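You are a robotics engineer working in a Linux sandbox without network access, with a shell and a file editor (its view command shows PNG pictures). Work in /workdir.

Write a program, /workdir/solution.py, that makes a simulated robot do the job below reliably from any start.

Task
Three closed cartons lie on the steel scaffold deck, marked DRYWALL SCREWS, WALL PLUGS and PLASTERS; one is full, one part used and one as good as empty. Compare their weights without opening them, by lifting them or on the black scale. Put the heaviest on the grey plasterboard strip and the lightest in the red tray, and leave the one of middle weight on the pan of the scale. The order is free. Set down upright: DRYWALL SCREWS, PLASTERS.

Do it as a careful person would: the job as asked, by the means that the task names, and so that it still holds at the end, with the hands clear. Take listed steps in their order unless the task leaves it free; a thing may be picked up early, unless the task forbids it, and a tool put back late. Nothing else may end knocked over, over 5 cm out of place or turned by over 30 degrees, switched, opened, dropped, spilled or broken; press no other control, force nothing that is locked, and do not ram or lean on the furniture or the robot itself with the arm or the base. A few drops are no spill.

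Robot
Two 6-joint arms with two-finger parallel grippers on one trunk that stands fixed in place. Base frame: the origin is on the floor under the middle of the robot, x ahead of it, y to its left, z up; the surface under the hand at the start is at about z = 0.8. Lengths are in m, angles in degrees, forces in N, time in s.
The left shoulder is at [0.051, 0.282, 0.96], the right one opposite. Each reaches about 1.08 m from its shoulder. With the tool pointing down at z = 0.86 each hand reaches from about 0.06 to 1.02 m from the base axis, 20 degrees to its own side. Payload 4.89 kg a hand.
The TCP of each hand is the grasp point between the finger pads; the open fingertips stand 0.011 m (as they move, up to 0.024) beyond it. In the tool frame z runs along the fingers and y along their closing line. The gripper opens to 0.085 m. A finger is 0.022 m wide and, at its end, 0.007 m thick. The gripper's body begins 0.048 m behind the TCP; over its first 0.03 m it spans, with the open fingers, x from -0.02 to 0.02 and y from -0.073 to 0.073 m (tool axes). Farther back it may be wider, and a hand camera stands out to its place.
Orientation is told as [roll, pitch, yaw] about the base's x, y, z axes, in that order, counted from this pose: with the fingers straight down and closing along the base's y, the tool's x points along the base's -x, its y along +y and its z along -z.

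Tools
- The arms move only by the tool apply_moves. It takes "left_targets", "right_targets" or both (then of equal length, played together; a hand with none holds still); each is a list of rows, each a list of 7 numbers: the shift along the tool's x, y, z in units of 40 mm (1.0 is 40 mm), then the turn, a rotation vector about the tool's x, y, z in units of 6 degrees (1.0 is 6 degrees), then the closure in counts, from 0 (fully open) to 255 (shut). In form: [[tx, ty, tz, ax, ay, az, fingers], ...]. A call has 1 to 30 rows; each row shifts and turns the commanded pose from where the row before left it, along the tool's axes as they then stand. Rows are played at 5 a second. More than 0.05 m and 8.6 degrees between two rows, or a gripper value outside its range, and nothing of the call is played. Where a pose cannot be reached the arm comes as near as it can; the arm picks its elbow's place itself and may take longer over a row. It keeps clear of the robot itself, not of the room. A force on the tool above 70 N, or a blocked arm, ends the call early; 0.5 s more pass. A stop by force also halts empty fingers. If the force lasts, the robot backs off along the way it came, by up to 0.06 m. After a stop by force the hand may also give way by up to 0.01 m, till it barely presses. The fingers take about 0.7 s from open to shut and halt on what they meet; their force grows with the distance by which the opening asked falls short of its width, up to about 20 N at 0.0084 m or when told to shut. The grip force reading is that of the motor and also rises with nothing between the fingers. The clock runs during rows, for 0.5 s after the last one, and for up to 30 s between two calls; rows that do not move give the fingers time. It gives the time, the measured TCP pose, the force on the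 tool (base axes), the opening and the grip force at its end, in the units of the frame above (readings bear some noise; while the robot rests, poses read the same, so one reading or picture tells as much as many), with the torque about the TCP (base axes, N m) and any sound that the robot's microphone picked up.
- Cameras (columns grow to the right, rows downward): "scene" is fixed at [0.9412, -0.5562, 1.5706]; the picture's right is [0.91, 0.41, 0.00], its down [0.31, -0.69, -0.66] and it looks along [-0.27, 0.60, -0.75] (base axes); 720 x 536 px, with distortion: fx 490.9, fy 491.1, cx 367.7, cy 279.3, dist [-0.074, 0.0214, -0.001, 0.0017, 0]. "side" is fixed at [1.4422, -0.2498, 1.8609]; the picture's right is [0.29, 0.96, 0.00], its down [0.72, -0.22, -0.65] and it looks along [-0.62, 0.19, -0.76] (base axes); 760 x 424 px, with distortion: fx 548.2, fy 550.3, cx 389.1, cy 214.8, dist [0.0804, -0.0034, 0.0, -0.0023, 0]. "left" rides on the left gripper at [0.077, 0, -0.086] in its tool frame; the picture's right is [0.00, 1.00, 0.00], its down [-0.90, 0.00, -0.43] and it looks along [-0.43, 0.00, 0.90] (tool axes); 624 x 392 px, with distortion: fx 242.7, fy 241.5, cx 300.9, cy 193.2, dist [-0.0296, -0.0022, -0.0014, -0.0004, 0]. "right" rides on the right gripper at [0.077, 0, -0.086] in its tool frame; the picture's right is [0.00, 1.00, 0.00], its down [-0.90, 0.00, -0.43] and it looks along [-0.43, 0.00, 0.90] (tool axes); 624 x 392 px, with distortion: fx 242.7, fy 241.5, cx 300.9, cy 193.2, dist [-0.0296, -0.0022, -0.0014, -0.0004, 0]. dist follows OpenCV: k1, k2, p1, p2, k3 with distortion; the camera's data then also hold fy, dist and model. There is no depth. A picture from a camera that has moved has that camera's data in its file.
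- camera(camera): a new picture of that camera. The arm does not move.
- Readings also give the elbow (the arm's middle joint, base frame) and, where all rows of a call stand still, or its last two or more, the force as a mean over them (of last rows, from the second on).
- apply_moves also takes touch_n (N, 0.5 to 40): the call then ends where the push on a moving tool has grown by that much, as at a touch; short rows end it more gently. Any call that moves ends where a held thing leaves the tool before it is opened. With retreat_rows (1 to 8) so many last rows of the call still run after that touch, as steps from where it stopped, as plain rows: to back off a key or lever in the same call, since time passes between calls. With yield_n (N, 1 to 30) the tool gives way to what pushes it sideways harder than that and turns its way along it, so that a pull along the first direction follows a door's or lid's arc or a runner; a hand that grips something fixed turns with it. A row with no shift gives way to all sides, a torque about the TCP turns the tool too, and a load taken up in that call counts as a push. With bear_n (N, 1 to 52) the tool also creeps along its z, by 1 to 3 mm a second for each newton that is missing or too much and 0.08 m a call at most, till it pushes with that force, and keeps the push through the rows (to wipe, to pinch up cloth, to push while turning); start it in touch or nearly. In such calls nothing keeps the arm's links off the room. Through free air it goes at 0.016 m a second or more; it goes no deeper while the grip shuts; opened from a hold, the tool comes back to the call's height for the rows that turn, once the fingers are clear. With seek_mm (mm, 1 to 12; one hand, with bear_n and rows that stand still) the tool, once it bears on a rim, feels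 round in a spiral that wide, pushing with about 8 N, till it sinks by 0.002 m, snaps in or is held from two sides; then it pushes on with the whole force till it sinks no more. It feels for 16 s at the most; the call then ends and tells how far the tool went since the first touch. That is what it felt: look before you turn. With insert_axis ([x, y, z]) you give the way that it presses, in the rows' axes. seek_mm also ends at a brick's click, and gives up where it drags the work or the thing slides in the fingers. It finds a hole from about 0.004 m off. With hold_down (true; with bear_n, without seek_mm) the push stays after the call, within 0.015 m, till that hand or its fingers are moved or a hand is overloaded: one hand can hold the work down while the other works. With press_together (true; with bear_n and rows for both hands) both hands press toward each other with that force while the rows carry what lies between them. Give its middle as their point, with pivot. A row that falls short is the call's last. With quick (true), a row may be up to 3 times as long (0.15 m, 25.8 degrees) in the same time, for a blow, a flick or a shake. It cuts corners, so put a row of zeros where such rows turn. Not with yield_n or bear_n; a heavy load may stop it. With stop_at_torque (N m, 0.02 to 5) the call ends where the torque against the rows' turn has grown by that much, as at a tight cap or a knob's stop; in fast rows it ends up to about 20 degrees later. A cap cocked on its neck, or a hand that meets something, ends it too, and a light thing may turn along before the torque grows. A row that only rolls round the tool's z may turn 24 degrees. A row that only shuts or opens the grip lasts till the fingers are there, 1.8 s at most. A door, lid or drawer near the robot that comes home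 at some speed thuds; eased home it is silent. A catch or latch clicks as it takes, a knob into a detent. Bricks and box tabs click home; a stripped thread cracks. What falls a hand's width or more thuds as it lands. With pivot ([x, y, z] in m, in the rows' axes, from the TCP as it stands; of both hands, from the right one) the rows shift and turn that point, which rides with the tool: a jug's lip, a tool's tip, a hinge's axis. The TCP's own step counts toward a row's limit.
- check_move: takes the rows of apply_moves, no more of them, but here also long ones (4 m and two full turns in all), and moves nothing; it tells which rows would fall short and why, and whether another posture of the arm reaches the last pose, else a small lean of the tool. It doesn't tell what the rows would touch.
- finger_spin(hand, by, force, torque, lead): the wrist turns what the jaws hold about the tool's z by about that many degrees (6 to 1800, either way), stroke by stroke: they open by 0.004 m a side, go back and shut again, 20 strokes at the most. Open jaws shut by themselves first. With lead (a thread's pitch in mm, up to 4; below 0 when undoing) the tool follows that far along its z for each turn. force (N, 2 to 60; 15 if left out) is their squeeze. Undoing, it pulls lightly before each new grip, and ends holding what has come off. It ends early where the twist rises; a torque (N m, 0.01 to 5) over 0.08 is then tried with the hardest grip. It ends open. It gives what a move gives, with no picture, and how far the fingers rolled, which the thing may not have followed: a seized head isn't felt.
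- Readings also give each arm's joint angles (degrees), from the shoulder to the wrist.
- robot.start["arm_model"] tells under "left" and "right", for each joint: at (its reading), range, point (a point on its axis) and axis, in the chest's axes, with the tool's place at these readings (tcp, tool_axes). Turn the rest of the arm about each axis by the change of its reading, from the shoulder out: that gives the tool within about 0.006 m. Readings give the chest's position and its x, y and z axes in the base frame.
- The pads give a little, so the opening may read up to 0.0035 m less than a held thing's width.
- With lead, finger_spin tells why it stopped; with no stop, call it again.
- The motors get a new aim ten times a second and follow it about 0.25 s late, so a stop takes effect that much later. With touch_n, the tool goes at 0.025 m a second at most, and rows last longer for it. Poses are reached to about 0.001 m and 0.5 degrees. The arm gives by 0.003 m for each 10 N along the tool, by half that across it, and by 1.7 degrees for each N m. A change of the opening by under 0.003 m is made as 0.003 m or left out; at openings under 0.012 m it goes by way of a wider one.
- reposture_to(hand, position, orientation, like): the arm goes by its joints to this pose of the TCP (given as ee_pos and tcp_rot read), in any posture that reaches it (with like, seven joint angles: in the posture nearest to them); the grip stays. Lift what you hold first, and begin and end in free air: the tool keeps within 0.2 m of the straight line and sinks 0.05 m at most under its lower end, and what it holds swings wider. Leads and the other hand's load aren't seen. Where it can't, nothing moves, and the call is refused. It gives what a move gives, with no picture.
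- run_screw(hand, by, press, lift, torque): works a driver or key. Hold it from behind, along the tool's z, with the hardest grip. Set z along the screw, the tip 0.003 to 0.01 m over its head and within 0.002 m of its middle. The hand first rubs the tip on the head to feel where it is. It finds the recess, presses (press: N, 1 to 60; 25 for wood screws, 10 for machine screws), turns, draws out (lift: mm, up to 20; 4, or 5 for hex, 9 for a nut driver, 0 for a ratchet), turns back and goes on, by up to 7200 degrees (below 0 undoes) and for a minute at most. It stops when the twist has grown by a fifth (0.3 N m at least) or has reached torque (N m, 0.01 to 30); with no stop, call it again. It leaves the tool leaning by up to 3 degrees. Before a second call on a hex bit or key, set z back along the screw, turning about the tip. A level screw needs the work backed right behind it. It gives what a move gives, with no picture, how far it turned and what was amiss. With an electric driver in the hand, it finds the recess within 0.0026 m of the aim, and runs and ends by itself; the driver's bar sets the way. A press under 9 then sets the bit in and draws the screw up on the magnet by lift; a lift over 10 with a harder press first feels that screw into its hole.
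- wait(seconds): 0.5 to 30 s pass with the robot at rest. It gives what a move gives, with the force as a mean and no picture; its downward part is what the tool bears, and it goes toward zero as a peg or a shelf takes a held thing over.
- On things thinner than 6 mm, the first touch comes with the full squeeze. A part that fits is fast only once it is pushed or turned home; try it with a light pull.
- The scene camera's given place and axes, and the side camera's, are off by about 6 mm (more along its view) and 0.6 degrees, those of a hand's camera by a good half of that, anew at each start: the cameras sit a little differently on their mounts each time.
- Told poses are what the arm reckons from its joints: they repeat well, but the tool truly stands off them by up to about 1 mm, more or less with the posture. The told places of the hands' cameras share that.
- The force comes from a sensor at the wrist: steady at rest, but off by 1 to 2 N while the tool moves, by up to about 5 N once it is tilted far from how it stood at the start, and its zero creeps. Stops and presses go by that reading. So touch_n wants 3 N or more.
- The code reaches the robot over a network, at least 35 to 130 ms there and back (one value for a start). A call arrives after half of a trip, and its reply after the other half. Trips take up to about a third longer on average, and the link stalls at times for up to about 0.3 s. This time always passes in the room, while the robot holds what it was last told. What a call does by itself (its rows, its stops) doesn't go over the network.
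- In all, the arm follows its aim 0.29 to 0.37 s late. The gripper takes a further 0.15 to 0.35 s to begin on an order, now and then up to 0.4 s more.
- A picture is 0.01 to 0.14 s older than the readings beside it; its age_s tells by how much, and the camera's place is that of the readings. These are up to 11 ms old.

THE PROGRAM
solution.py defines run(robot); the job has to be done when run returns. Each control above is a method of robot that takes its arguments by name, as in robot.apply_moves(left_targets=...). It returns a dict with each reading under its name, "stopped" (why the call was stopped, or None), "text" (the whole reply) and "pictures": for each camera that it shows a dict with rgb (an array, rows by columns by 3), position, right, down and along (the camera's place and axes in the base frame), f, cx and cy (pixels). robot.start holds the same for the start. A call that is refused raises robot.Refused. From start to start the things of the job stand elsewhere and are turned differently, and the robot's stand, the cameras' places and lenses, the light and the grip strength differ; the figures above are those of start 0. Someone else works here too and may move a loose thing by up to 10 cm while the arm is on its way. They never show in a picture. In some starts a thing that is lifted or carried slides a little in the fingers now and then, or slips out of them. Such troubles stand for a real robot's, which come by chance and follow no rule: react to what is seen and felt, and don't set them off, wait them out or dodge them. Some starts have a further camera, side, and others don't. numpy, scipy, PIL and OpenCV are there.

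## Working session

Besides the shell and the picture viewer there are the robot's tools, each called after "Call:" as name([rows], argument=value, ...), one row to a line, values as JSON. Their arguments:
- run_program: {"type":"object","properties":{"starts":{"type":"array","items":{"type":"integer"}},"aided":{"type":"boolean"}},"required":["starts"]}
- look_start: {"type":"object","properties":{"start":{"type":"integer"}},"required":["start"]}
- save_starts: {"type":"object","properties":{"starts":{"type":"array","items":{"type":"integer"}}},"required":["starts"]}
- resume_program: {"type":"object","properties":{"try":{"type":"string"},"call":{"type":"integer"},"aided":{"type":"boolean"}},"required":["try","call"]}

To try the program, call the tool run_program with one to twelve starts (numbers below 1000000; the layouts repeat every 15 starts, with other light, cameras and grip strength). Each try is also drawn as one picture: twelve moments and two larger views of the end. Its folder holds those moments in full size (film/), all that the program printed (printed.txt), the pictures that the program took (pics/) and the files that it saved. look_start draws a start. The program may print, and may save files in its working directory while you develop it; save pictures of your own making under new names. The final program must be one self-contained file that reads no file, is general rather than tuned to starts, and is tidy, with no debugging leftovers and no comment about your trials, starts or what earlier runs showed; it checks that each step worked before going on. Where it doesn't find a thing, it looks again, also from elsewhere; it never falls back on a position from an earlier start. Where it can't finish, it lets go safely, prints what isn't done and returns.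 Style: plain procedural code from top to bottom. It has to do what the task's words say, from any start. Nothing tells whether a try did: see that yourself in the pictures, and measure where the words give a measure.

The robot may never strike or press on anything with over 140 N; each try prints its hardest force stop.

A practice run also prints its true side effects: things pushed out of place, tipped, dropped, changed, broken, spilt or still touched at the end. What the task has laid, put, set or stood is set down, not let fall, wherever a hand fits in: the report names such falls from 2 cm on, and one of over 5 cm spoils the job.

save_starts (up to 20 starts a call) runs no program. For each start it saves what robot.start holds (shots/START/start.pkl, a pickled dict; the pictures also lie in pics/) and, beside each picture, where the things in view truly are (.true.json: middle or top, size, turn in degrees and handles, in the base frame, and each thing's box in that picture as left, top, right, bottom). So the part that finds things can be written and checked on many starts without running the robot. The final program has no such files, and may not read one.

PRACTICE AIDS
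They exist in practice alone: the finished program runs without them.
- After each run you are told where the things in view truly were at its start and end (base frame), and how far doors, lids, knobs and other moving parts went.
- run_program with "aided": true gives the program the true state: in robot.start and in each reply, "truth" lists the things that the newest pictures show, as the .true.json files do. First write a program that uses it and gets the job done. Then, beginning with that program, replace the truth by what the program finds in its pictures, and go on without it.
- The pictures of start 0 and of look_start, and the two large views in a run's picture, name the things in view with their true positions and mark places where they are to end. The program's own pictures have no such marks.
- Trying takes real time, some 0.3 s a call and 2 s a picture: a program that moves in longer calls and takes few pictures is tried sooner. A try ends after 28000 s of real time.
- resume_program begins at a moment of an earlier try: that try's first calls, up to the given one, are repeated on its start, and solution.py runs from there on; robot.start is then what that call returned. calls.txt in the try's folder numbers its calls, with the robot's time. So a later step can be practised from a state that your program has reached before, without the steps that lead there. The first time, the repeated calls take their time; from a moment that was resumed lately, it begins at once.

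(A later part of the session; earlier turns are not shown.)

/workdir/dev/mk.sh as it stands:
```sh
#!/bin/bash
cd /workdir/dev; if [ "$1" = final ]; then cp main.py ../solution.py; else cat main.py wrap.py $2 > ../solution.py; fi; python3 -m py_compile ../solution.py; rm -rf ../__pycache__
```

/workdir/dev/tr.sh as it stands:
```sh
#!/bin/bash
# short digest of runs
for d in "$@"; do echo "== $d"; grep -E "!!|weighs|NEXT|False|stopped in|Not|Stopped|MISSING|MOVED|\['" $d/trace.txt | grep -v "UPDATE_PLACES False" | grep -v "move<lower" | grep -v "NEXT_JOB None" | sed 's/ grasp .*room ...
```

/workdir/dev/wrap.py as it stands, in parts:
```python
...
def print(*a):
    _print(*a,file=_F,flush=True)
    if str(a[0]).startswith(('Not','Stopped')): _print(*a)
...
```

```bash
cd /workdir/dev; ./tr.sh ../runs/012_start* | cut -c1-190; grep -c . ../runs/012_start45/trace.txt; grep -E "SCENARIO|SURVEY" ../runs/012_start{45,50,53,62}/trace.txt | cut -c1-200
```

```text
== ../runs/012_start45
LIFT_AND_WEIGH PLASTE weighs 0.2 0.0s
SCREWS right -> None goal [ 0.676 -0.043  0.84 ] tool [ 0. -0.  2.] cost 0.22 room 0.0345 0.0s
   !! moved SCREWS [0.676, -0.043, 0.84] -178.0 -> [0.704, 0.046, 0.84] -175.0 0 apply_moves
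LOOK_CLOSELY False DRYWAL [-28.5 -88.8   0. ] y-2.8 t0/0 | WALL P [-1.3  0.4  0. ] y-0.7 t0/0 | PLASTE [-1.8  0.9 11.6] y176.6 t92/90 0.6s
APPROACH False 124.3s
SCREWS right -> None goal [0.704 0.046 0.84 ] tool [ 0. -0.  5.] cost 0.22 room 0.0345 0.0s
LIFT_AND_WEIGH DRYWAL weighs 10.9 0.0s
WALL PLUGS right -> None goal [ 0.685 -0.217  0.83 ] tool [ 0. -0. 89.] cost 0.43 room 0.0145 0.0s
LIFT_AND_WEIGH WALL P weighs 5.2 0.0s
PLASTERS right -> None goal [ 0.73 -0.07  0.83] tool [  0. -45.   0.] cost 16.78 room 0.0216 1.5s
   !! moved PLASTERS [0.885, -0.147, 0.84] 11.0 -> [0.886, -0.147, 0.84] -172.0 90 apply_moves
  166 448.8 r move<take_hold [0.8701, -0.1397, 0.8925] [-22.6, 44.6, 87.1] F [1.0, 1.7, 3.1] w 0.0544 0.0  stopped in row 17 (right hand): the force on the tool changed by as mu 
TAKE_HOLD False 0.0s
   !! moved PLASTERS [0.886, -0.147, 0.84] -171.0 -> [0.885, -0.147, 0.84] 5.0 90 apply_moves
PLASTERS right -> None goal [ 0.73 -0.09  0.83] tool [  0.  45. -30.] cost 19.81 room 0.0247 1.7s
   !! moved PLASTERS [0.885, -0.147, 0.84] 5.0 -> [0.885, -0.147, 0.84] 41.0 90 apply_moves
   !! moved PLASTERS [0.885, -0.147, 0.84] 41.0 -> [0.884, -0.148, 0.842] 14.0 90 apply_moves
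LIFT_AND_WEIGH PLASTE weighs 0.5 0.0s
SCREWS right -> strip goal [ 0.871 -0.023  0.856] tool [  0. -15.  59.] cost 1.96 room 0.0293 0.4s
LIFT_AND_WEIGH DRYWAL weighs 10.7 0.0s
PLASTERS right -> red tray goal [ 0.88  -0.29   0.835] tool [ 0. -0.  1.] cost 2.08 room 0.0157 0.2s
  268 706.8 r move<move_up<lift_and_weigh [0.7271, -0.089, 0.8653] [0.3, 0.1, -30.2] F [-0.3, -0.6, 0.7] w 0.0392 9.2 held [ 1.  0. 30.] tilt 0 stopped in row 4 (right hand): the force on th
LIFT_AND_WEIGH False 0.0s
PLASTERS right -> red tray goal [ 0.88  -0.29   0.835] tool [ 0. -0.  1.] cost 2.08 room 0.0155 0.2s
LIFT_AND_WEIGH PLASTE weighs 0.2 0.0s
WALL PLUGS left -> scale goal [0.67  0.289 0.848] tool [ 0. -0. 90.] cost 2.12 room 0.0145 0.1s
LIFT_AND_WEIGH WALL P weighs 5.8 0.0s
== ../runs/012_start50
LIFT_AND_WEIGH DRYWAL weighs 11.1 0.0s
PLASTERS right -> None goal [0.647 0.146 0.83 ] tool [ 0. -0.  5.] cost 0.22 room 0.0158 0.1s
   !! moved PLASTERS [0.645, 0.146, 0.83] -175.0 -> [0.673, 0.073, 0.83] -176.0 0 apply_moves
APPROACH False 0.9s
PLASTERS right -> None goal [0.674 0.073 0.83 ] tool [ 0. -0.  4.] cost 0.22 room 0.0158 0.1s
LIFT_AND_WEIGH PLASTE weighs 0.5 0.0s
WALL PLUGS right -> None goal [ 0.564 -0.171  0.83 ] tool [  0.  -0. -17.] cost 0.25 room 0.0145 0.0s
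LIFT_AND_WEIGH WALL P weighs 5.3 0.0s
SCREWS right -> None goal [0.54  0.035 0.84 ] tool [ 0. -0. 53.] cost 0.34 room 0.0345 0.0s
LIFT_AND_WEIGH DRYWAL weighs 11.2 0.0s
SCREWS right -> strip goal [0.822 0.026 0.856] tool [ 0. -0. 60.] cost 2.08 room 0.0345 0.5s
LIFT_AND_WEIGH DRYWAL weighs 10.9 0.0s
PLASTERS right -> red tray goal [ 0.834 -0.241  0.835] tool [ 0. -0.  0.] cost 2.38 room 0.0158 0.3s
LIFT_AND_WEIGH PLASTE weighs 0.6 0.0s
WALL PLUGS left -> scale goal [0.621 0.336 0.848] tool [ 0. -0. -0.] cost 2.00 room 0.0145 0.1s
  181 370.7 l move<move_up<lift_and_weigh [0.5621, -0.1712, 0.8638] [-0.2, -0.2, -17.4] F [0.5, 0.1, -4.0] w 0.0732 34.7 held [ 0.  0. 34.] tilt 0 stopped in row 2 (left hand): the force on 
LIFT_AND_WEIGH False 0.0s
WALL PLUGS left -> scale goal [0.621 0.336 0.848] tool [ 0. -0. -0.] cost 1.81 room 0.0145 0.1s
LIFT_AND_WEIGH WALL P weighs 4.9 0.0s
== ../runs/012_start53
LIFT_AND_WEIGH DRYWAL weighs 10.6 0.0s
   !! moved SCREWS [0.821, -0.002, 0.855] -121.0 -> [0.834, -0.009, 0.85] -122.0 11 apply_moves
WALL PLUGS right -> None goal [ 0.492 -0.153  0.83 ] tool [ 0. -0.  5.] cost 0.22 room 0.0145 0.1s
  56 125.8 r move<move_up<lift_and_weigh [0.4925, -0.1557, 0.8645] [0.0, 0.0, 5.2] F [0.5, 0.0, -2.1] w 0.0736 25.8 held [ 2. -0. 34.] tilt 0 stopped in row 2 (right hand): the force on the 
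LIFT_AND_WEIGH False 0.0s
WALL PLUGS right -> None goal [ 0.492 -0.156  0.83 ] tool [ 0. -0.  5.] cost 0.22 room 0.0145 0.1s
LIFT_AND_WEIGH WALL P weighs 5.0 0.0s
PLASTERS right -> None goal [0.515 0.146 0.83 ] tool [ 0. -0.  9.] cost 0.23 room 0.0158 0.0s
LIFT_AND_WEIGH PLASTE weighs 0.6 0.0s
SCREWS right -> None goal [0.672 0.018 0.84 ] tool [  0. -15.  60.] cost 13.02 room 0.0284 0.5s
LIFT_AND_WEIGH DRYWAL weighs 10.8 0.0s
SCREWS right -> strip goal [0.773 0.027 0.856] tool [ 0. -0. 60.] cost 0.68 room 0.0155 0.5s
LIFT_AND_WEIGH DRYWAL weighs 11.0 0.0s
PLASTERS right -> red tray goal [ 0.782 -0.242  0.835] tool [ 0. -0.  0.] cost 2.69 room 0.0158 0.3s
LIFT_AND_WEIGH PLASTE weighs 0.2 0.0s
WALL PLUGS left -> scale goal [0.573 0.341 0.848] tool [ 0. -0. -0.] cost 1.92 room 0.0145 0.1s
LIFT_AND_WEIGH WALL P weighs 4.7 0.0s
== ../runs/012_start62
LIFT_AND_WEIGH PLASTE weighs 0.3 0.0s
SCREWS right -> None goal [0.489 0.011 0.84 ] tool [  0.  -0. -50.] cost 0.34 room 0.0345 0.1s
LIFT_AND_WEIGH DRYWAL weighs 11.1 0.0s
WALL PLUGS right -> None goal [ 0.586 -0.137  0.83 ] tool [ 0. -0. 89.] cost 0.43 room 0.0145 0.1s
LIFT_AND_WEIGH WALL P weighs 5.1 0.0s
PLASTERS right -> None goal [ 0.779 -0.22   0.835] tool [-0. -0. 10.] cost 0.61 room 0.0084 0.0s
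LIFT_AND_WEIGH PLASTE weighs 0.4 0.0s
PLASTERS right -> red tray goal [ 0.785 -0.24   0.835] tool [ 0. -0.  1.] cost 0.30 room 0.0082 0.4s
LIFT_AND_WEIGH PLASTE weighs 0.4 0.0s
SCREWS right -> strip goal [0.77  0.027 0.856] tool [ 0. -0. 59.] cost 1.57 room 0.0345 0.4s
LIFT_AND_WEIGH DRYWAL weighs 10.9 0.0s
WALL PLUGS left -> scale goal [0.57  0.337 0.848] tool [ 0. -0. 90.] cost 2.04 room 0.0145 0.1s
LIFT_AND_WEIGH WALL P weighs 4.9 0.0s
287
../runs/012_start45/trace.txt:SURVEY DRYWAL [-2.6  0.6  0. ] y0.2 t0/0 | WALL P [-2.   0.8  0. ] y-0.7 t0/0 | PLASTE [-1.   1.2  0. ] y-0.8 t0/0 | plaste [-1.7 -1.2 -2. ] y1.2 t0/1 | scale [0.1 0.7 0.
../runs/012_start45/trace.txt:SCENARIO set PLASTERS ('on', 'red tray', 0.0, 0.085, 90)
../runs/012_start45/trace.txt:SURVEY DRYWAL [-0.5  0.2  0. ] y0.2 t0/0 | WALL P [-1.3  0.4  0. ] y-0.7 t0/0 | PLASTE [-1.8  0.9 11.6] y176.6 t92/90 | plaste [-1.7 -1.2 -2. ] y2.2 t0/1 | scale [0.1 0.7
../runs/012_start45/trace.txt:SURVEY DRYWAL [-0.5  0.   0. ] y-0.3 t0/0 | WALL P [-1.2  0.3  0. ] y-0.6 t0/0 | PLASTE [-2.1  0.7 11.3] y-4.2 t92/90 | plaste [-1.7 -1.2 -2. ] y2.2 t0/1 | scale [0.1 0.7
../runs/012_start45/trace.txt:SURVEY DRYWAL [-0.6  0.   0. ] y-0.5 t0/0 | WALL P [-1.5  0.3  0. ] y-0.5 t0/0 | PLASTE [-2.4  0.7  5.4] y1.6 t91/90 | plaste [-1.7 -1.2 -2. ] y2.2 t0/1 | scale [0.1 0.7 
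../runs/012_start45/trace.txt:SURVEY DRYWAL [-1.2  0.   0. ] y1.3 t0/1 | WALL P [ 0.3 -1.5  0. ] y-0.6 t0/0 | PLASTE [-2.   0.8  1. ] y-0.3 t0/0 | plaste [-1.7 -2.2 -2. ] y2.2 t0/1 | scale [0.1 0.7 0.
../runs/012_start50/trace.txt:SURVEY DRYWAL [-0.4 -2.5  0. ] y0.4 t0/0 | WALL P [ 1.7 -0.5  0. ] y0.2 t0/0 | PLASTE [ 1.4 -0.5  0. ] y-0.2 t0/0 | plaste [-0.5 -1.6 -2. ] y1.6 t0/1 | scale [ 0.7 -1.7  
../runs/012_start50/trace.txt:SCENARIO set DRYWALL SCREWS ('roll', 52)
../runs/012_start50/trace.txt:SURVEY DRYWAL [-0.3 -3.   0. ] y-0.7 t0/0 | WALL P [ 1.9 -0.5  0. ] y0.0 t0/0 | PLASTE [ 1.9 -0.3  0. ] y-0.1 t0/0 | plaste [-0.5 -1.6 -2. ] y1.6 t0/1 | scale [ 0.7 -1.7 
../runs/012_start50/trace.txt:SURVEY DRYWAL [-0.  -2.5  0. ] y0.3 t0/0 | WALL P [1.9 0.1 0. ] y-0.2 t0/0 | PLASTE [ 2.  -0.3  0. ] y-0.2 t0/0 | plaste [-0.5 -1.6 -2. ] y1.6 t0/1 | scale [ 0.7 -1.7  0.
../runs/012_start50/trace.txt:SURVEY DRYWAL [-0.7 -1.   0. ] y1.0 t0/1 | WALL P [-1.6 -3.6  0. ] y-0.5 t0/0 | PLASTE [ 0.9 -0.8  1. ] y-0.5 t0/0 | plaste [-0.5 -1.6 -2. ] y1.6 t0/1 | scale [ 0.7 -1.7 
../runs/012_start53/trace.txt:SURVEY DRYWAL [ 0.4 -2.8  0. ] y-0.3 t0/0 | WALL P [0.1 3.6 0. ] y-0.1 t0/0 | PLASTE [0.7 0.7 0. ] y-0.3 t0/0 | plaste [-0.1 -0.9 -2. ] y1.6 t0/1 | scale [3.3 3.1 0. ] y-
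../runs/012_start53/trace.txt:SCENARIO set DRYWALL SCREWS ('on', 'plasterboard strip', 0, -0.052, 0)
../runs/012_start53/trace.txt:SURVEY DRYWAL [ 0.8 -1.6 -2.4] y-0.2 t10/11 | WALL P [0.  3.4 0. ] y-0.1 t0/0 | PLASTE [ 0.1 -4.9  0. ] y-0.4 t0/0 | plaste [-0.1 -0.9 -2. ] y1.6 t0/1 | scale [3.3 3.1 0.
../runs/012_start53/trace.txt:SURVEY DRYWAL [0.7 1.7 0. ] y0.1 t0/1 | WALL P [1.8 1.3 0. ] y-0.5 t0/0 | PLASTE [-0.7 -1.7  1. ] y-0.6 t0/0 | plaste [ 1.9 -1.9 -2. ] y1.6 t0/1 | scale [3.3 3.1 0. ] y-0
../runs/012_start62/trace.txt:SURVEY DRYWAL [-0.5 -1.2  0. ] y0.8 t0/0 | WALL P [ 0.6 -0.2  0. ] y0.4 t0/0 | PLASTE [-2.4 -1.6  0. ] y1.2 t0/0 | plaste [-2.5 -1.2 -2. ] y1.4 t0/1 | scale [ 0.2 -0.5  0
../runs/012_start62/trace.txt:SCENARIO set PLASTERS ('tip', 'red tray', 0, 0, 0.05, 50)
../runs/012_start62/trace.txt:SURVEY DRYWAL [-0.4 -1.2  0. ] y0.8 t0/0 | WALL P [ 0.6 -0.2  0. ] y0.4 t0/0 | PLASTE [0.5 0.3 1. ] y0.3 t0/0 | plaste [-2.5 -1.2 -2. ] y1.4 t0/1 | scale [ 0.2 -0.5  0. ]
../runs/012_start62/trace.txt:SURVEY DRYWAL [-0.7 -1.1  0. ] y0.2 t0/0 | WALL P [ 0.5 -0.2  0. ] y0.8 t0/0 | PLASTE [0.6 0.3 1. ] y0.2 t0/0 | plaste [-2.5 -1.2 -2. ] y1.4 t0/1 | scale [ 0.2 -0.5  0. ]
../runs/012_start62/trace.txt:SURVEY DRYWAL [-1.   0.8  0. ] y1.1 t0/1 | WALL P [-1.8 -2.6  0. ] y0.4 t0/0 | PLASTE [ 1.  -0.8  1. ] y0.5 t0/0 | plaste [-2.5 -1.2 -2. ] y1.4 t0/1 | scale [ 0.2 -0.5  0
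```

```bash
cd /workdir/dev; python3 -m pyflakes main.py 2>&1 | head; python3 - <<'E'
import ast,re,collections
s=open('main.py').read(); t=ast.parse(s)
loads=collections.Counter(n.id for n in ast.walk(t) if isinstance(n,ast.Name) and isinstance(n.ctx,ast.Load))
for n in t.body:
    names=[n.name] if isinstance(n,ast.FunctionDef) else [m.id for m in ast.walk(n) if isinstance(m,ast.Name) and isinstance(m.ctx,ast.Store)] if isinstance(n,ast.Assign) else []
    for k in names:
        if not loads[k]: print('unused global',k)
for f in ast.walk(t):
    if isinstance(f,ast.FunctionDef):
        l={n.id for n in ast.walk(f) if isinstance(n,ast.Name) and isinstance(n.ctx,ast.Load)}
        st={n.id for n in ast.walk(f) if isinstance(n,ast.Name) and isinstance(n.ctx,ast.Store)}|{a.arg for a in f.args.args}
        if st-l-{'_'}: print(f.name,st-l)
E
sed -n '/^def depth_in_span/,/^def go_to_station/p' main.py; sed -n '/^def lower/,/^def do_job/p' main.py; cp main.py main_v6.py
```

```text
python3.13: No module named pyflakes
def depth_in_span(S, points):
    """How far points lie inside the bare part of the deck, between the middles of the things first seen on it."""
    return np.array([cv2.pointPolygonTest(S.span, (x, y), True) for x, y, _ in points])


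def clear_height(S, hand, start, target, job):
    """The least height of the TCP at which the hand, and the job's carton even if it slides, clear all on the way."""
    path = at_height(path_between(hand, start, target, np.linspace(0, 1, 30)), 0)
    swept = placed(path, np.vstack(gripper_shape(job.width if job else FULL_OPENING)))
    ground, margin = DECK + CLUTTER_HEIGHT, 0.03
    if job:
        cartons, margin = path @ np.linalg.inv(job.grasp), 0.012
        swept = np.hstack([swept, placed(cartons, carton_shape(job.name)) - (0, 0, SLIDE_ALLOWANCE)])
        if depth_in_span(S, cartons[:, :3, 3]).min() > -0.05:
            ground = DECK
    heights = ground - swept[..., 2]
    for other, pose in S.things.items():
        if not (job and job.name == other):
            over = distance_to(other, pose, swept * (1, 1, 0) + (0, 0, pose[2, 3])) < margin
            heights[over] = np.maximum(heights[over], pose[2, 3] + half_height(other, pose) - swept[over, 2])
    return heights.max() + margin


def lowest_route(S, job, start, target):
    """The way, straight or round one corner, on which the job's carton is carried lowest, as (cost, stops)."""
    def cost(stops):
        return sum((np.linalg.norm(b[:2, 3] - a[:2, 3]) + 0.1) * (clear_height(S, job.hand, a, b, job) - target[2, 3])
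                   for a, b in zip([start, *stops], stops))
    aside = np.cross(target[:3, 3] - start[:3, 3], (0, 0, 1))
    routes = [[target]]
    for pose, by in product(path_between(job.hand, start, target, (0.2, 0.45, 0.7)), np.linspace(-0.12, 0.12, 7)):
        corner = at_height(shifted(pose, by * aside / (np.linalg.norm(aside) + 1e-9)), target[2, 3])
        if np.linalg.norm(aside) > 0.1 and depth_in_span(S, [corner[:3, 3]])[0] > 0.02:
            routes.append([corner, target])
    return min(((cost(stops), stops) for stops in routes), key=lambda route: route[0])


def travel(S, hand, target):
    """Rises clear of everything on the way and goes to the target, or to above it. True if the hand got there."""
    for stop in lowest_route(S, S.held, tool_of(S.now, hand), target)[1] if S.held else [target]:
        start = tool_of(S.now, hand)
        height = clear_height(S, hand, start, stop, S.held)
        if start[2, 3] < height - 0.005 and not move(S, hand, at_height(start, height), 0.025):
            return False
        if not move(S, hand, at_height(stop, max(height, stop[2, 3])), 0.025 if S.held else 0.045):
            return False
    return True


def go_to_station(S, hand, station):
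def lower(S, hand, target):
    """Lowers the held carton until it rests. True if it is still held then, with the tool near the target's height."""
    def height():
        return tool_of(S.now, hand)[2, 3] - target[2, 3]
    if holding(S, hand) and height() > 0.017:
        move(S, hand, shifted(target, (0, 0, 0.015)), 0.005, touch=3.5)
    before = np.inf
    while holding(S, hand) and 0.006 < height() < before - 0.003:  # a slide in the fingers also feels like a touch
        before = height()
        move(S, hand, shifted(target, (0, 0, -0.03)), 0.002, touch=3.5)
    return holding(S, hand) and -0.01 < height() < SLIDE_ALLOWANCE + 0.008


def let_go(S, hand, opening):
    set_jaws(S, hand, opening)
    S.held = None
    tool = tool_of(S.now, hand)
    move(S, hand, backed_off(tool, 0.065), 0.02)


def carry(S, job):
    """Brings the held carton over its goal, and follows the place if that has been moved. True if it is there."""
    hand, origin, cameras = job.hand, S.things[job.name], [*S.fixed_cameras, job.hand]
    for checked in range(3):
        if job.goal is None or not (travel(S, hand, job.goal @ job.grasp) and holding(S, hand)):
            return False
        if checked == 2 or job.place is None:
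            return True
        if not new_places(S, views_of(S, take_pictures(S, cameras)), [job.place], 0.1, 0.035):
            return True
        if not travel(S, hand, origin @ job.grasp):  # out of the cameras' way, to measure the place
            return False
        S.things.update(new_places(S, views_of(S, take_pictures(S, cameras)), [job.place]))
        job.goal = best_goal(S, job, origin, goals_on(S, job.name, job.place))[1]


def set_down(S, job):
    """Carries the carton to its goal and rests it there. True if it rests at about the right height."""
    return carry(S, job) and lower(S, job.hand, job.goal @ job.grasp)


def put_back(S, job):
    """Rests the held carton where it was. True if it rests at about the right height."""
    hand, target = job.hand, S.things[job.name] @ job.grasp
    if holding(S, hand) and not alike(at_height(tool_of(S.now, hand), target[2, 3]), target, 0.005, 3):
        if not travel(S, hand, target):
            target = at_height(tool_of(S.now, hand), DECK + 0.04)
    return lower(S, hand, target)


def do_job(S, job):
```

```bash
cd /workdir/dev; ./mk.sh final; cmp main.py ../solution.py && grep -nE "truth|open\(|pickle|import " ../solution.py
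```

```text
6:from functools import lru_cache
7:from itertools import product
8:from types import SimpleNamespace
10:import cv2
11:import numpy as np
12:from scipy.spatial.transform import Rotation
13:from scipy.special import ndtr
```

Call:
run_program(starts=[111,112,113,114,115,116,117,118,119,120,121,122])

```text
start 111: the program ran to its end; ended at 3830 s after 1353 calls; force stops 0; side effects: dressing tipped; picture: runs/013_start111/film.png
truly, at the start (base frame, m): drywall screw box middle [0.68, -0.061, 0.84], turned -2.0 degrees; plasterboard strip middle [0.873, -0.072, 0.81], turned -122.0 degrees; plaster box middle [0.718, 0.036, 0.83], turned -88.0 degrees; reject tray middle [0.88, -0.34, 0.825], turned 0.0 degrees; wall plug box middle [0.583, -0.229, 0.83], turned 19.0 degrees; bench scale pan top [0.67, 0.238, 0.818], turned 0.0 degrees; grinder wheel middle [0.685, -0.398, 0.851], turned to -0.0 degrees (shut 0.0, open 360.0); angle grinder switch middle [0.594, -0.498, 0.877], turned to -0.0 degrees (shut 0.0, open 60.0); angle grinder middle [0.596, -0.517, 0.836], turned 67.0 degrees; bench scale middle [0.67, 0.22, 0.809], turned 0.0 degrees; bench scale tare button middle [0.725, 0.134, 0.819], slid to -0.0 (shut 0.0, open 0.002); grinding disc middle [0.772, -0.527, 0.803], turned 30.0 degrees; steel square middle [0.86, -0.164, 0.802], turned -22.0 degrees; battery pack middle [0.536, -0.623, 0.845], turned 67.0 degrees; tape measure middle [0.905, -0.554, 0.818], turned -40.0 degrees; pack A catch middle [0.516, -0.672, 0.844], turned to -0.0 degrees (shut 0.0, open 28.0)
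truly, at the end (base frame, m): drywall screw box middle [0.875, -0.069, 0.856], turned 60.0 degrees; plasterboard strip middle [0.873, -0.072, 0.81], turned -122.0 degrees; plaster box middle [0.881, -0.309, 0.844], turned -171.0 degrees; reject tray middle [0.883, -0.344, 0.825], turned 1.0 degrees; wall plug box middle [0.668, 0.243, 0.848], turned 2.0 degrees; screwdriver direction switch middle [0.868, 0.331, 0.855], turned to -0.0 degrees (shut 0.0, open 60.0); cordless screwdriver run button middle [0.875, 0.357, 0.824], slid to -0.0 (shut 0.0, open 0.004); cordless screwdriver middle [0.894, 0.343, 0.824], turned 144.0 degrees; cordless screwdriver chuck middle [0.796, 0.378, 0.824], turned to -0.0 degrees (shut 0.0, open 360.0); grinder wheel middle [0.685, -0.398, 0.851], turned to -0.0 degrees (shut 0.0, open 360.0); hammer middle [0.915, 0.46, 0.815], turned 138.0 degrees; bench scale middle [0.67, 0.22, 0.809], turned 0.0 degrees; steel square middle [0.86, -0.164, 0.802], turned -22.0 degrees; bench scale tare button middle [0.725, 0.134, 0.819], slid to -0.0 (shut 0.0, open 0.002); grinding disc middle [0.772, -0.527, 0.803], turned 30.0 degrees; tape measure middle [0.905, -0.554, 0.818], turned -40.0 degrees
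truly, parts that move: grinder wheel turns from 0 (shut) to 360 (open) degrees: -0 at the start, -0 to -0 on the way, -0 at the end; angle grinder switch turns from 0 (shut) to 60 (open) degrees: -0 at the start, -0 to -0 on the way, -0 at the end; bench scale tare button slides from 0 (shut) to 2 (open) mm: -0 at the start, -0 to -0 on the way, -0 at the end; pack A catch turns from 0 (shut) to 28 (open) degrees: -0 at the start, -0 to -0 on the way, -0 at the end; screwdriver direction switch turns from 0 (shut) to 60 (open) degrees: -0 at the start, -0 to -0 on the way, -0 at the end; cordless screwdriver chuck turns from 0 (shut) to 360 (open) degrees: -0 at the start, -0 to -0 on the way, -0 at the end; cordless screwdriver run button slides from 0 (shut) to 4 (open) mm: -0 at the start, -0 to -0 on the way, -0 at the end
Done: DRYWALL SCREWS (10.8 N) to the plasterboard strip
Not done: WALL PLUGS (4.8 N) to the scale
Not done: PLASTERS (0.7 N) to the red tray

start 112: the program ran to its end; ended at 285 s after 161 calls; force stops 0; side effects: none; picture: runs/013_start112/film.png
truly, at the start (base frame, m): drywall screw box middle [0.678, 0.023, 0.84], turned -40.0 degrees; plasterboard strip middle [0.873, 0.028, 0.81], turned -122.0 degrees; plaster box middle [0.681, 0.145, 0.83], turned -17.0 degrees; reject tray middle [0.88, -0.24, 0.825], turned 0.0 degrees; wall plug box middle [0.618, -0.123, 0.83], turned -1.0 degrees; bench scale pan top [0.67, 0.338, 0.818], turned 0.0 degrees; angle grinder switch middle [0.594, -0.398, 0.877], turned to -0.0 degrees (shut 0.0, open 60.0); grinder wheel middle [0.685, -0.298, 0.851], turned to -0.0 degrees (shut 0.0, open 360.0); angle grinder middle [0.596, -0.417, 0.836], turned 67.0 degrees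; bench scale tare button middle [0.725, 0.234, 0.819], slid to -0.0 (shut 0.0, open 0.002); bench scale middle [0.67, 0.32, 0.809], turned 0.0 degrees; battery pack middle [0.536, -0.523, 0.845], turned 67.0 degrees; screwdriver direction switch middle [0.868, 0.431, 0.855], turned to -0.0 degrees (shut 0.0, open 60.0); pack A catch middle [0.516, -0.572, 0.844], turned to -0.0 degrees (shut 0.0, open 28.0); cordless screwdriver chuck middle [0.796, 0.478, 0.824], turned to -0.0 degrees (shut 0.0, open 360.0); grinding disc middle [0.772, -0.427, 0.803], turned 30.0 degrees
truly, at the end (base frame, m): drywall screw box middle [0.876, 0.029, 0.856], turned 59.0 degrees; plasterboard strip middle [0.873, 0.028, 0.81], turned -122.0 degrees; plaster box middle [0.884, -0.241, 0.834], turned 0.0 degrees; reject tray middle [0.88, -0.24, 0.825], turned 0.0 degrees; wall plug box middle [0.672, 0.336, 0.848], turned -1.0 degrees; bench scale pan top [0.67, 0.338, 0.818], turned 0.0 degrees; angle grinder switch middle [0.594, -0.398, 0.877], turned to -0.0 degrees (shut 0.0, open 60.0); grinder wheel middle [0.685, -0.298, 0.851], turned to -0.0 degrees (shut 0.0, open 360.0); angle grinder middle [0.596, -0.417, 0.836], turned 67.0 degrees; bench scale tare button middle [0.725, 0.234, 0.819], slid to -0.0 (shut 0.0, open 0.002); bench scale middle [0.67, 0.32, 0.809], turned 0.0 degrees; battery pack middle [0.536, -0.523, 0.845], turned 67.0 degrees
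truly, parts that move: angle grinder switch turns from 0 (shut) to 60 (open) degrees: -0 at the start, -0 to -0 on the way, -0 at the end; grinder wheel turns from 0 (shut) to 360 (open) degrees: -0 at the start, -0 to -0 on the way, -0 at the end; bench scale tare button slides from 0 (shut) to 2 (open) mm: -0 at the start, -0 to -0 on the way, -0 at the end; screwdriver direction switch turns from 0 (shut) to 60 (open) degrees: -0 at the start, -0 to -0 on the way, -0 at the end; pack A catch turns from 0 (shut) to 28 (open) degrees: -0 at the start, -0 to -0 on the way, -0 at the end; cordless screwdriver chuck turns from 0 (shut) to 360 (open) degrees: -0 at the start, -0 to -0 on the way, -0 at the end; cordless screwdriver run button slides from 0 (shut) to 4 (open) mm: -0 at the start, -0 to -0 on the way, -0 at the end
Done: DRYWALL SCREWS (11.2 N) to the plasterboard strip
Done: WALL PLUGS (4.6 N) to the scale
Done: PLASTERS (0.7 N) to the red tray

start 113: the program ran to its end; ended at 677 s after 366 calls; force stops 0; side effects: none; picture: runs/013_start113/film.png
truly, at the start (base frame, m): drywall screw box middle [0.514, 0.026, 0.84], turned 124.0 degrees; plasterboard strip middle [0.773, 0.028, 0.81], turned -122.0 degrees; plaster box middle [0.515, 0.151, 0.83], turned 9.0 degrees; reject tray middle [0.78, -0.24, 0.825], turned 0.0 degrees; wall plug box middle [0.492, -0.156, 0.83], turned -175.0 degrees; bench scale pan top [0.57, 0.338, 0.818], turned 0.0 degrees; bench scale tare button middle [0.625, 0.234, 0.819], slid to -0.0 (shut 0.0, open 0.002); grinder wheel middle [0.585, -0.298, 0.851], turned to -0.0 degrees (shut 0.0, open 360.0); bench scale middle [0.57, 0.32, 0.809], turned 0.0 degrees; angle grinder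 switch middle [0.494, -0.398, 0.877], turned to -0.0 degrees (shut 0.0, open 60.0); angle grinder middle [0.496, -0.417, 0.836], turned 67.0 degrees; grinding disc middle [0.672, -0.427, 0.803], turned 30.0 degrees; screwdriver direction switch middle [0.768, 0.431, 0.855], turned to -0.0 degrees (shut 0.0, open 60.0); cordless screwdriver chuck middle [0.696, 0.478, 0.824], turned to -0.0 degrees (shut 0.0, open 360.0); steel square middle [0.76, -0.064, 0.802], turned -22.0 degrees; battery pack middle [0.436, -0.523, 0.845], turned 67.0 degrees
truly, at the end (base frame, m): drywall screw box middle [0.774, 0.029, 0.856], turned -120.0 degrees; plasterboard strip middle [0.775, 0.028, 0.81], turned -122.0 degrees; plaster box middle [0.793, -0.263, 0.834], turned -86.0 degrees; reject tray middle [0.784, -0.255, 0.825], turned 3.0 degrees; wall plug box middle [0.572, 0.337, 0.848], turned -180.0 degrees; bench scale pan top [0.57, 0.338, 0.818], turned 0.0 degrees; grinder wheel middle [0.585, -0.298, 0.851], turned to -0.0 degrees (shut 0.0, open 360.0); angle grinder switch middle [0.494, -0.398, 0.877], turned to -0.0 degrees (shut 0.0, open 60.0); bench scale tare button middle [0.625, 0.234, 0.819], slid to -0.0 (shut 0.0, open 0.002); bench scale middle [0.57, 0.32, 0.809], turned 0.0 degrees; angle grinder middle [0.496, -0.417, 0.836], turned 67.0 degrees; screwdriver direction switch middle [0.768, 0.431, 0.855], turned to -0.0 degrees (shut 0.0, open 60.0); grinding disc middle [0.672, -0.427, 0.803], turned 30.0 degrees; cordless screwdriver chuck middle [0.696, 0.478, 0.824], turned to -0.0 degrees (shut 0.0, open 360.0); steel square middle [0.761, -0.064, 0.802], turned -22.0 degrees; battery pack middle [0.436, -0.523, 0.845], turned 67.0 degrees
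truly, parts that move: bench scale tare button slides from 0 (shut) to 2 (open) mm: -0 at the start, -0 to -0 on the way, -0 at the end; grinder wheel turns from 0 (shut) to 360 (open) degrees: -0 at the start, -0 to -0 on the way, -0 at the end; angle grinder switch turns from 0 (shut) to 60 (open) degrees: -0 at the start, -0 to -0 on the way, -0 at the end; screwdriver direction switch turns from 0 (shut) to 60 (open) degrees: -0 at the start, -0 to -0 on the way, -0 at the end; cordless screwdriver chuck turns from 0 (shut) to 360 (open) degrees: -0 at the start, -0 to -0 on the way, -0 at the end; cordless screwdriver run button slides from 0 (shut) to 4 (open) mm: -0 at the start, -0 to -0 on the way, -0 at the end; pack A catch turns from 0 (shut) to 28 (open) degrees: -0 at the start, -0 to -0 on the way, -0 at the end
Done: DRYWALL SCREWS (11.0 N) to the plasterboard strip
Done: WALL PLUGS (5.3 N) to the scale
Done: PLASTERS (0.4 N) to the red tray

start 114: the program ran to its end; ended at 1742 s after 895 calls; force stops 0; side effects: none; picture: runs/013_start114/film.png
truly, at the start (base frame, m): drywall screw box middle [0.566, -0.026, 0.84], turned -164.0 degrees; plasterboard strip middle [0.823, -0.022, 0.81], turned -122.0 degrees; plaster box middle [0.79, 0.201, 0.83], turned -31.0 degrees; reject tray middle [0.83, -0.29, 0.825], turned 0.0 degrees; wall plug box middle [0.656, -0.186, 0.83], turned -100.0 degrees; bench scale pan top [0.62, 0.288, 0.818], turned 0.0 degrees; grinder wheel middle [0.635, -0.348, 0.851], turned to -0.0 degrees (shut 0.0, open 360.0); angle grinder switch middle [0.544, -0.448, 0.877], turned to -0.0 degrees (shut 0.0, open 60.0); angle grinder middle [0.546, -0.467, 0.836], turned 67.0 degrees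; bench scale middle [0.62, 0.27, 0.809], turned 0.0 degrees; bench scale tare button middle [0.675, 0.184, 0.819], slid to -0.0 (shut 0.0, open 0.002); grinding disc middle [0.722, -0.477, 0.803], turned 30.0 degrees; battery pack middle [0.486, -0.573, 0.845], turned 67.0 degrees; cordless screwdriver chuck middle [0.746, 0.428, 0.824], turned to -0.0 degrees (shut 0.0, open 360.0); pack A catch middle [0.466, -0.622, 0.844], turned to -0.0 degrees (shut 0.0, open 28.0); screwdriver direction switch middle [0.818, 0.381, 0.855], turned to -0.0 degrees (shut 0.0, open 60.0)
truly, at the end (base frame, m): drywall screw box middle [0.822, -0.024, 0.856], turned -121.0 degrees; plasterboard strip middle [0.823, -0.022, 0.81], turned -122.0 degrees; plaster box middle [0.715, 0.09, 0.83], turned -28.0 degrees; reject tray middle [0.83, -0.29, 0.825], turned 0.0 degrees; wall plug box middle [0.622, 0.286, 0.848], turned -90.0 degrees; bench scale pan top [0.62, 0.288, 0.818], turned 0.0 degrees; grinder wheel middle [0.635, -0.348, 0.851], turned to -0.0 degrees (shut 0.0, open 360.0); bench scale middle [0.62, 0.27, 0.809], turned 0.0 degrees; bench scale tare button middle [0.675, 0.184, 0.819], slid to -0.0 (shut 0.0, open 0.002); angle grinder switch middle [0.544, -0.448, 0.877], turned to -0.0 degrees (shut 0.0, open 60.0); angle grinder middle [0.546, -0.467, 0.836], turned 67.0 degrees; screwdriver direction switch middle [0.818, 0.381, 0.855], turned to -0.0 degrees (shut 0.0, open 60.0); cordless screwdriver chuck middle [0.746, 0.428, 0.824], turned to -0.0 degrees (shut 0.0, open 360.0); steel square middle [0.81, -0.114, 0.802], turned -22.0 degrees
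truly, parts that move: grinder wheel turns from 0 (shut) to 360 (open) degrees: -0 at the start, -0 to -0 on the way, -0 at the end; angle grinder switch turns from 0 (shut) to 60 (open) degrees: -0 at the start, -0 to -0 on the way, -0 at the end; bench scale tare button slides from 0 (shut) to 2 (open) mm: -0 at the start, -0 to -0 on the way, -0 at the end; cordless screwdriver chuck turns from 0 (shut) to 360 (open) degrees: -0 at the start, -0 to -0 on the way, -0 at the end; pack A catch turns from 0 (shut) to 28 (open) degrees: -0 at the start, -0 to -0 on the way, -0 at the end; screwdriver direction switch turns from 0 (shut) to 60 (open) degrees: -0 at the start, -0 to -0 on the way, -0 at the end; cordless screwdriver run button slides from 0 (shut) to 4 (open) mm: -0 at the start, -0 to -0 on the way, -0 at the end
Done: DRYWALL SCREWS (10.6 N) to the plasterboard strip
Done: WALL PLUGS (6.0 N) to the scale
Not done: PLASTERS (1.3 N) to the red tray

start 115: the program ran to its end; ended at 301 s after 159 calls; force stops 0; side effects: none; picture: runs/013_start115/film.png
truly, at the start (base frame, m): drywall screw box middle [0.526, -0.067, 0.84], turned 175.0 degrees; plasterboard strip middle [0.823, -0.072, 0.81], turned -122.0 degrees; plaster box middle [0.65, 0.02, 0.83], turned 76.0 degrees; reject tray middle [0.83, -0.34, 0.825], turned 0.0 degrees; wall plug box middle [0.533, -0.187, 0.83], turned 97.0 degrees; bench scale pan top [0.62, 0.238, 0.818], turned 0.0 degrees; grinder wheel middle [0.635, -0.398, 0.851], turned to -0.0 degrees (shut 0.0, open 360.0); bench scale middle [0.62, 0.22, 0.809], turned 0.0 degrees; bench scale tare button middle [0.675, 0.134, 0.819], slid to -0.0 (shut 0.0, open 0.002); screwdriver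 direction switch middle [0.818, 0.331, 0.855], turned to -0.0 degrees (shut 0.0, open 60.0); cordless screwdriver chuck middle [0.746, 0.378, 0.824], turned to -0.0 degrees (shut 0.0, open 360.0); angle grinder switch middle [0.544, -0.498, 0.877], turned to -0.0 degrees (shut 0.0, open 60.0); angle grinder middle [0.546, -0.517, 0.836], turned 67.0 degrees; cordless screwdriver run button middle [0.825, 0.357, 0.824], slid to -0.0 (shut 0.0, open 0.004); cordless screwdriver middle [0.844, 0.343, 0.824], turned 144.0 degrees; grinding disc middle [0.722, -0.527, 0.803], turned 30.0 degrees
truly, at the end (base frame, m): drywall screw box middle [0.823, -0.073, 0.856], turned -120.0 degrees; plasterboard strip middle [0.823, -0.072, 0.81], turned -122.0 degrees; plaster box middle [0.83, -0.341, 0.834], turned 91.0 degrees; reject tray middle [0.83, -0.34, 0.825], turned 0.0 degrees; wall plug box middle [0.621, 0.238, 0.848], turned 90.0 degrees; bench scale middle [0.62, 0.22, 0.809], turned 0.0 degrees; grinder wheel middle [0.635, -0.398, 0.851], turned to -0.0 degrees (shut 0.0, open 360.0); bench scale tare button middle [0.675, 0.134, 0.819], slid to -0.0 (shut 0.0, open 0.002); angle grinder switch middle [0.544, -0.498, 0.877], turned to -0.0 degrees (shut 0.0, open 60.0); angle grinder middle [0.546, -0.517, 0.836], turned 67.0 degrees; cordless screwdriver chuck middle [0.746, 0.378, 0.824], turned to -0.0 degrees (shut 0.0, open 360.0); screwdriver direction switch middle [0.818, 0.331, 0.855], turned to -0.0 degrees (shut 0.0, open 60.0); steel square middle [0.811, -0.164, 0.802], turned -22.0 degrees; cordless screwdriver run button middle [0.825, 0.357, 0.824], slid to -0.0 (shut 0.0, open 0.004)
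truly, parts that move: grinder wheel turns from 0 (shut) to 360 (open) degrees: -0 at the start, -0 to -0 on the way, -0 at the end; bench scale tare button slides from 0 (shut) to 2 (open) mm: -0 at the start, -0 to -0 on the way, -0 at the end; screwdriver direction switch turns from 0 (shut) to 60 (open) degrees: -0 at the start, -0 to -0 on the way, -0 at the end; cordless screwdriver chuck turns from 0 (shut) to 360 (open) degrees: -0 at the start, -0 to -0 on the way, -0 at the end; angle grinder switch turns from 0 (shut) to 60 (open) degrees: -0 at the start, -0 to -0 on the way, -0 at the end; cordless screwdriver run button slides from 0 (shut) to 4 (open) mm: -0 at the start, -0 to -0 on the way, -0 at the end
Done: DRYWALL SCREWS (10.9 N) to the plasterboard strip
Done: WALL PLUGS (5.2 N) to the scale
Done: PLASTERS (0.5 N) to the red tray

start 116: the program ran to its end; ended at 308 s after 180 calls; force stops 0; side effects: none; picture: runs/013_start116/film.png
truly, at the start (base frame, m): drywall screw box middle [0.624, -0.051, 0.84], turned -6.0 degrees; plasterboard strip middle [0.823, -0.022, 0.81], turned -122.0 degrees; plaster box middle [0.626, 0.07, 0.83], turned 102.0 degrees; reject tray middle [0.83, -0.29, 0.825], turned 0.0 degrees; wall plug box middle [0.537, -0.182, 0.83], turned 43.0 degrees; bench scale pan top [0.62, 0.288, 0.818], turned 0.0 degrees; grinder wheel middle [0.635, -0.348, 0.851], turned to -0.0 degrees (shut 0.0, open 360.0); angle grinder switch middle [0.544, -0.448, 0.877], turned to -0.0 degrees (shut 0.0, open 60.0); angle grinder middle [0.546, -0.467, 0.836], turned 67.0 degrees; bench scale middle [0.62, 0.27, 0.809], turned 0.0 degrees; bench scale tare button middle [0.675, 0.184, 0.819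], slid to -0.0 (shut 0.0, open 0.002); grinding disc middle [0.722, -0.477, 0.803], turned 30.0 degrees; steel square middle [0.81, -0.114, 0.802], turned -22.0 degrees; battery pack middle [0.486, -0.573, 0.845], turned 67.0 degrees; pack A catch middle [0.466, -0.622, 0.844], turned to -0.0 degrees (shut 0.0, open 28.0); screwdriver direction switch middle [0.818, 0.381, 0.855], turned to -0.0 degrees (shut 0.0, open 60.0)
truly, at the end (base frame, m): drywall screw box middle [0.821, -0.018, 0.856], turned 60.0 degrees; plasterboard strip middle [0.823, -0.022, 0.81], turned -122.0 degrees; plaster box middle [0.829, -0.289, 0.834], turned 90.0 degrees; reject tray middle [0.83, -0.29, 0.825], turned 0.0 degrees; wall plug box middle [0.62, 0.293, 0.848], turned 0.0 degrees; bench scale pan top [0.62, 0.288, 0.818], turned 0.0 degrees; grinder wheel middle [0.635, -0.348, 0.851], turned to -0.0 degrees (shut 0.0, open 360.0); bench scale middle [0.62, 0.27, 0.809], turned 0.0 degrees; bench scale tare button middle [0.675, 0.184, 0.819], slid to -0.0 (shut 0.0, open 0.002); angle grinder switch middle [0.544, -0.448, 0.877], turned to -0.0 degrees (shut 0.0, open 60.0); angle grinder middle [0.546, -0.467, 0.836], turned 67.0 degrees; screwdriver direction switch middle [0.818, 0.381, 0.855], turned to -0.0 degrees (shut 0.0, open 60.0); cordless screwdriver chuck middle [0.746, 0.428, 0.824], turned to -0.0 degrees (shut 0.0, open 360.0); steel square middle [0.81, -0.114, 0.802], turned -22.0 degrees
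truly, parts that move: grinder wheel turns from 0 (shut) to 360 (open) degrees: -0 at the start, -0 to -0 on the way, -0 at the end; angle grinder switch turns from 0 (shut) to 60 (open) degrees: -0 at the start, -0 to -0 on the way, -0 at the end; bench scale tare button slides from 0 (shut) to 2 (open) mm: -0 at the start, -0 to -0 on the way, -0 at the end; pack A catch turns from 0 (shut) to 28 (open) degrees: -0 at the start, -0 to -0 on the way, -0 at the end; screwdriver direction switch turns from 0 (shut) to 60 (open) degrees: -0 at the start, -0 to -0 on the way, -0 at the end; cordless screwdriver run button slides from 0 (shut) to 4 (open) mm: -0 at the start, -0 to -0 on the way, -0 at the end; cordless screwdriver chuck turns from 0 (shut) to 360 (open) degrees: -0 at the start, -0 to -0 on the way, -0 at the end
Done: DRYWALL SCREWS (10.1 N) to the plasterboard strip
Done: WALL PLUGS (5.7 N) to the scale
Done: PLASTERS (0.0 N) to the red tray

start 117: the program ran to its end; ended at 295 s after 162 calls; force stops 0; side effects: none; picture: runs/013_start117/film.png
truly, at the start (base frame, m): drywall screw box middle [0.603, -0.026, 0.84], turned 33.0 degrees; plasterboard strip middle [0.873, -0.072, 0.81], turned -122.0 degrees; plaster box middle [0.825, 0.139, 0.83], turned 97.0 degrees; reject tray middle [0.827, -0.348, 0.825], turned 179.0 degrees; wall plug box middle [0.574, -0.202, 0.83], turned 89.0 degrees; bench scale pan top [0.67, 0.238, 0.818], turned 0.0 degrees; bench scale middle [0.67, 0.22, 0.809], turned 0.0 degrees; bench scale tare button middle [0.725, 0.134, 0.819], slid to -0.0 (shut 0.0, open 0.002); cordless screwdriver chuck middle [0.796, 0.378, 0.824], turned to -0.0 degrees (shut 0.0, open 360.0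); screwdriver direction switch middle [0.868, 0.331, 0.855], turned to -0.0 degrees (shut 0.0, open 60.0); cordless screwdriver run button middle [0.875, 0.357, 0.824], slid to -0.0 (shut 0.0, open 0.004); grinder wheel middle [0.685, -0.398, 0.851], turned to -0.0 degrees (shut 0.0, open 360.0); cordless screwdriver middle [0.894, 0.343, 0.824], turned 144.0 degrees; angle grinder switch middle [0.594, -0.498, 0.877], turned to -0.0 degrees (shut 0.0, open 60.0); angle grinder middle [0.596, -0.517, 0.836], turned 67.0 degrees; hammer middle [0.915, 0.46, 0.815], turned 138.0 degrees
truly, at the end (base frame, m): drywall screw box middle [0.875, -0.069, 0.856], turned 60.0 degrees; plasterboard strip middle [0.873, -0.072, 0.81], turned -122.0 degrees; plaster box middle [0.827, -0.35, 0.834], turned 89.0 degrees; reject tray middle [0.827, -0.348, 0.825], turned 179.0 degrees; wall plug box middle [0.671, 0.24, 0.848], turned 90.0 degrees; bench scale middle [0.67, 0.22, 0.809], turned 0.0 degrees; grinder wheel middle [0.685, -0.398, 0.851], turned to -0.0 degrees (shut 0.0, open 360.0); bench scale tare button middle [0.725, 0.134, 0.819], slid to -0.0 (shut 0.0, open 0.002); angle grinder switch middle [0.594, -0.498, 0.877], turned to -0.0 degrees (shut 0.0, open 60.0); angle grinder middle [0.596, -0.517, 0.836], turned 67.0 degrees; cordless screwdriver chuck middle [0.796, 0.378, 0.824], turned to -0.0 degrees (shut 0.0, open 360.0); screwdriver direction switch middle [0.868, 0.331, 0.855], turned to -0.0 degrees (shut 0.0, open 60.0)
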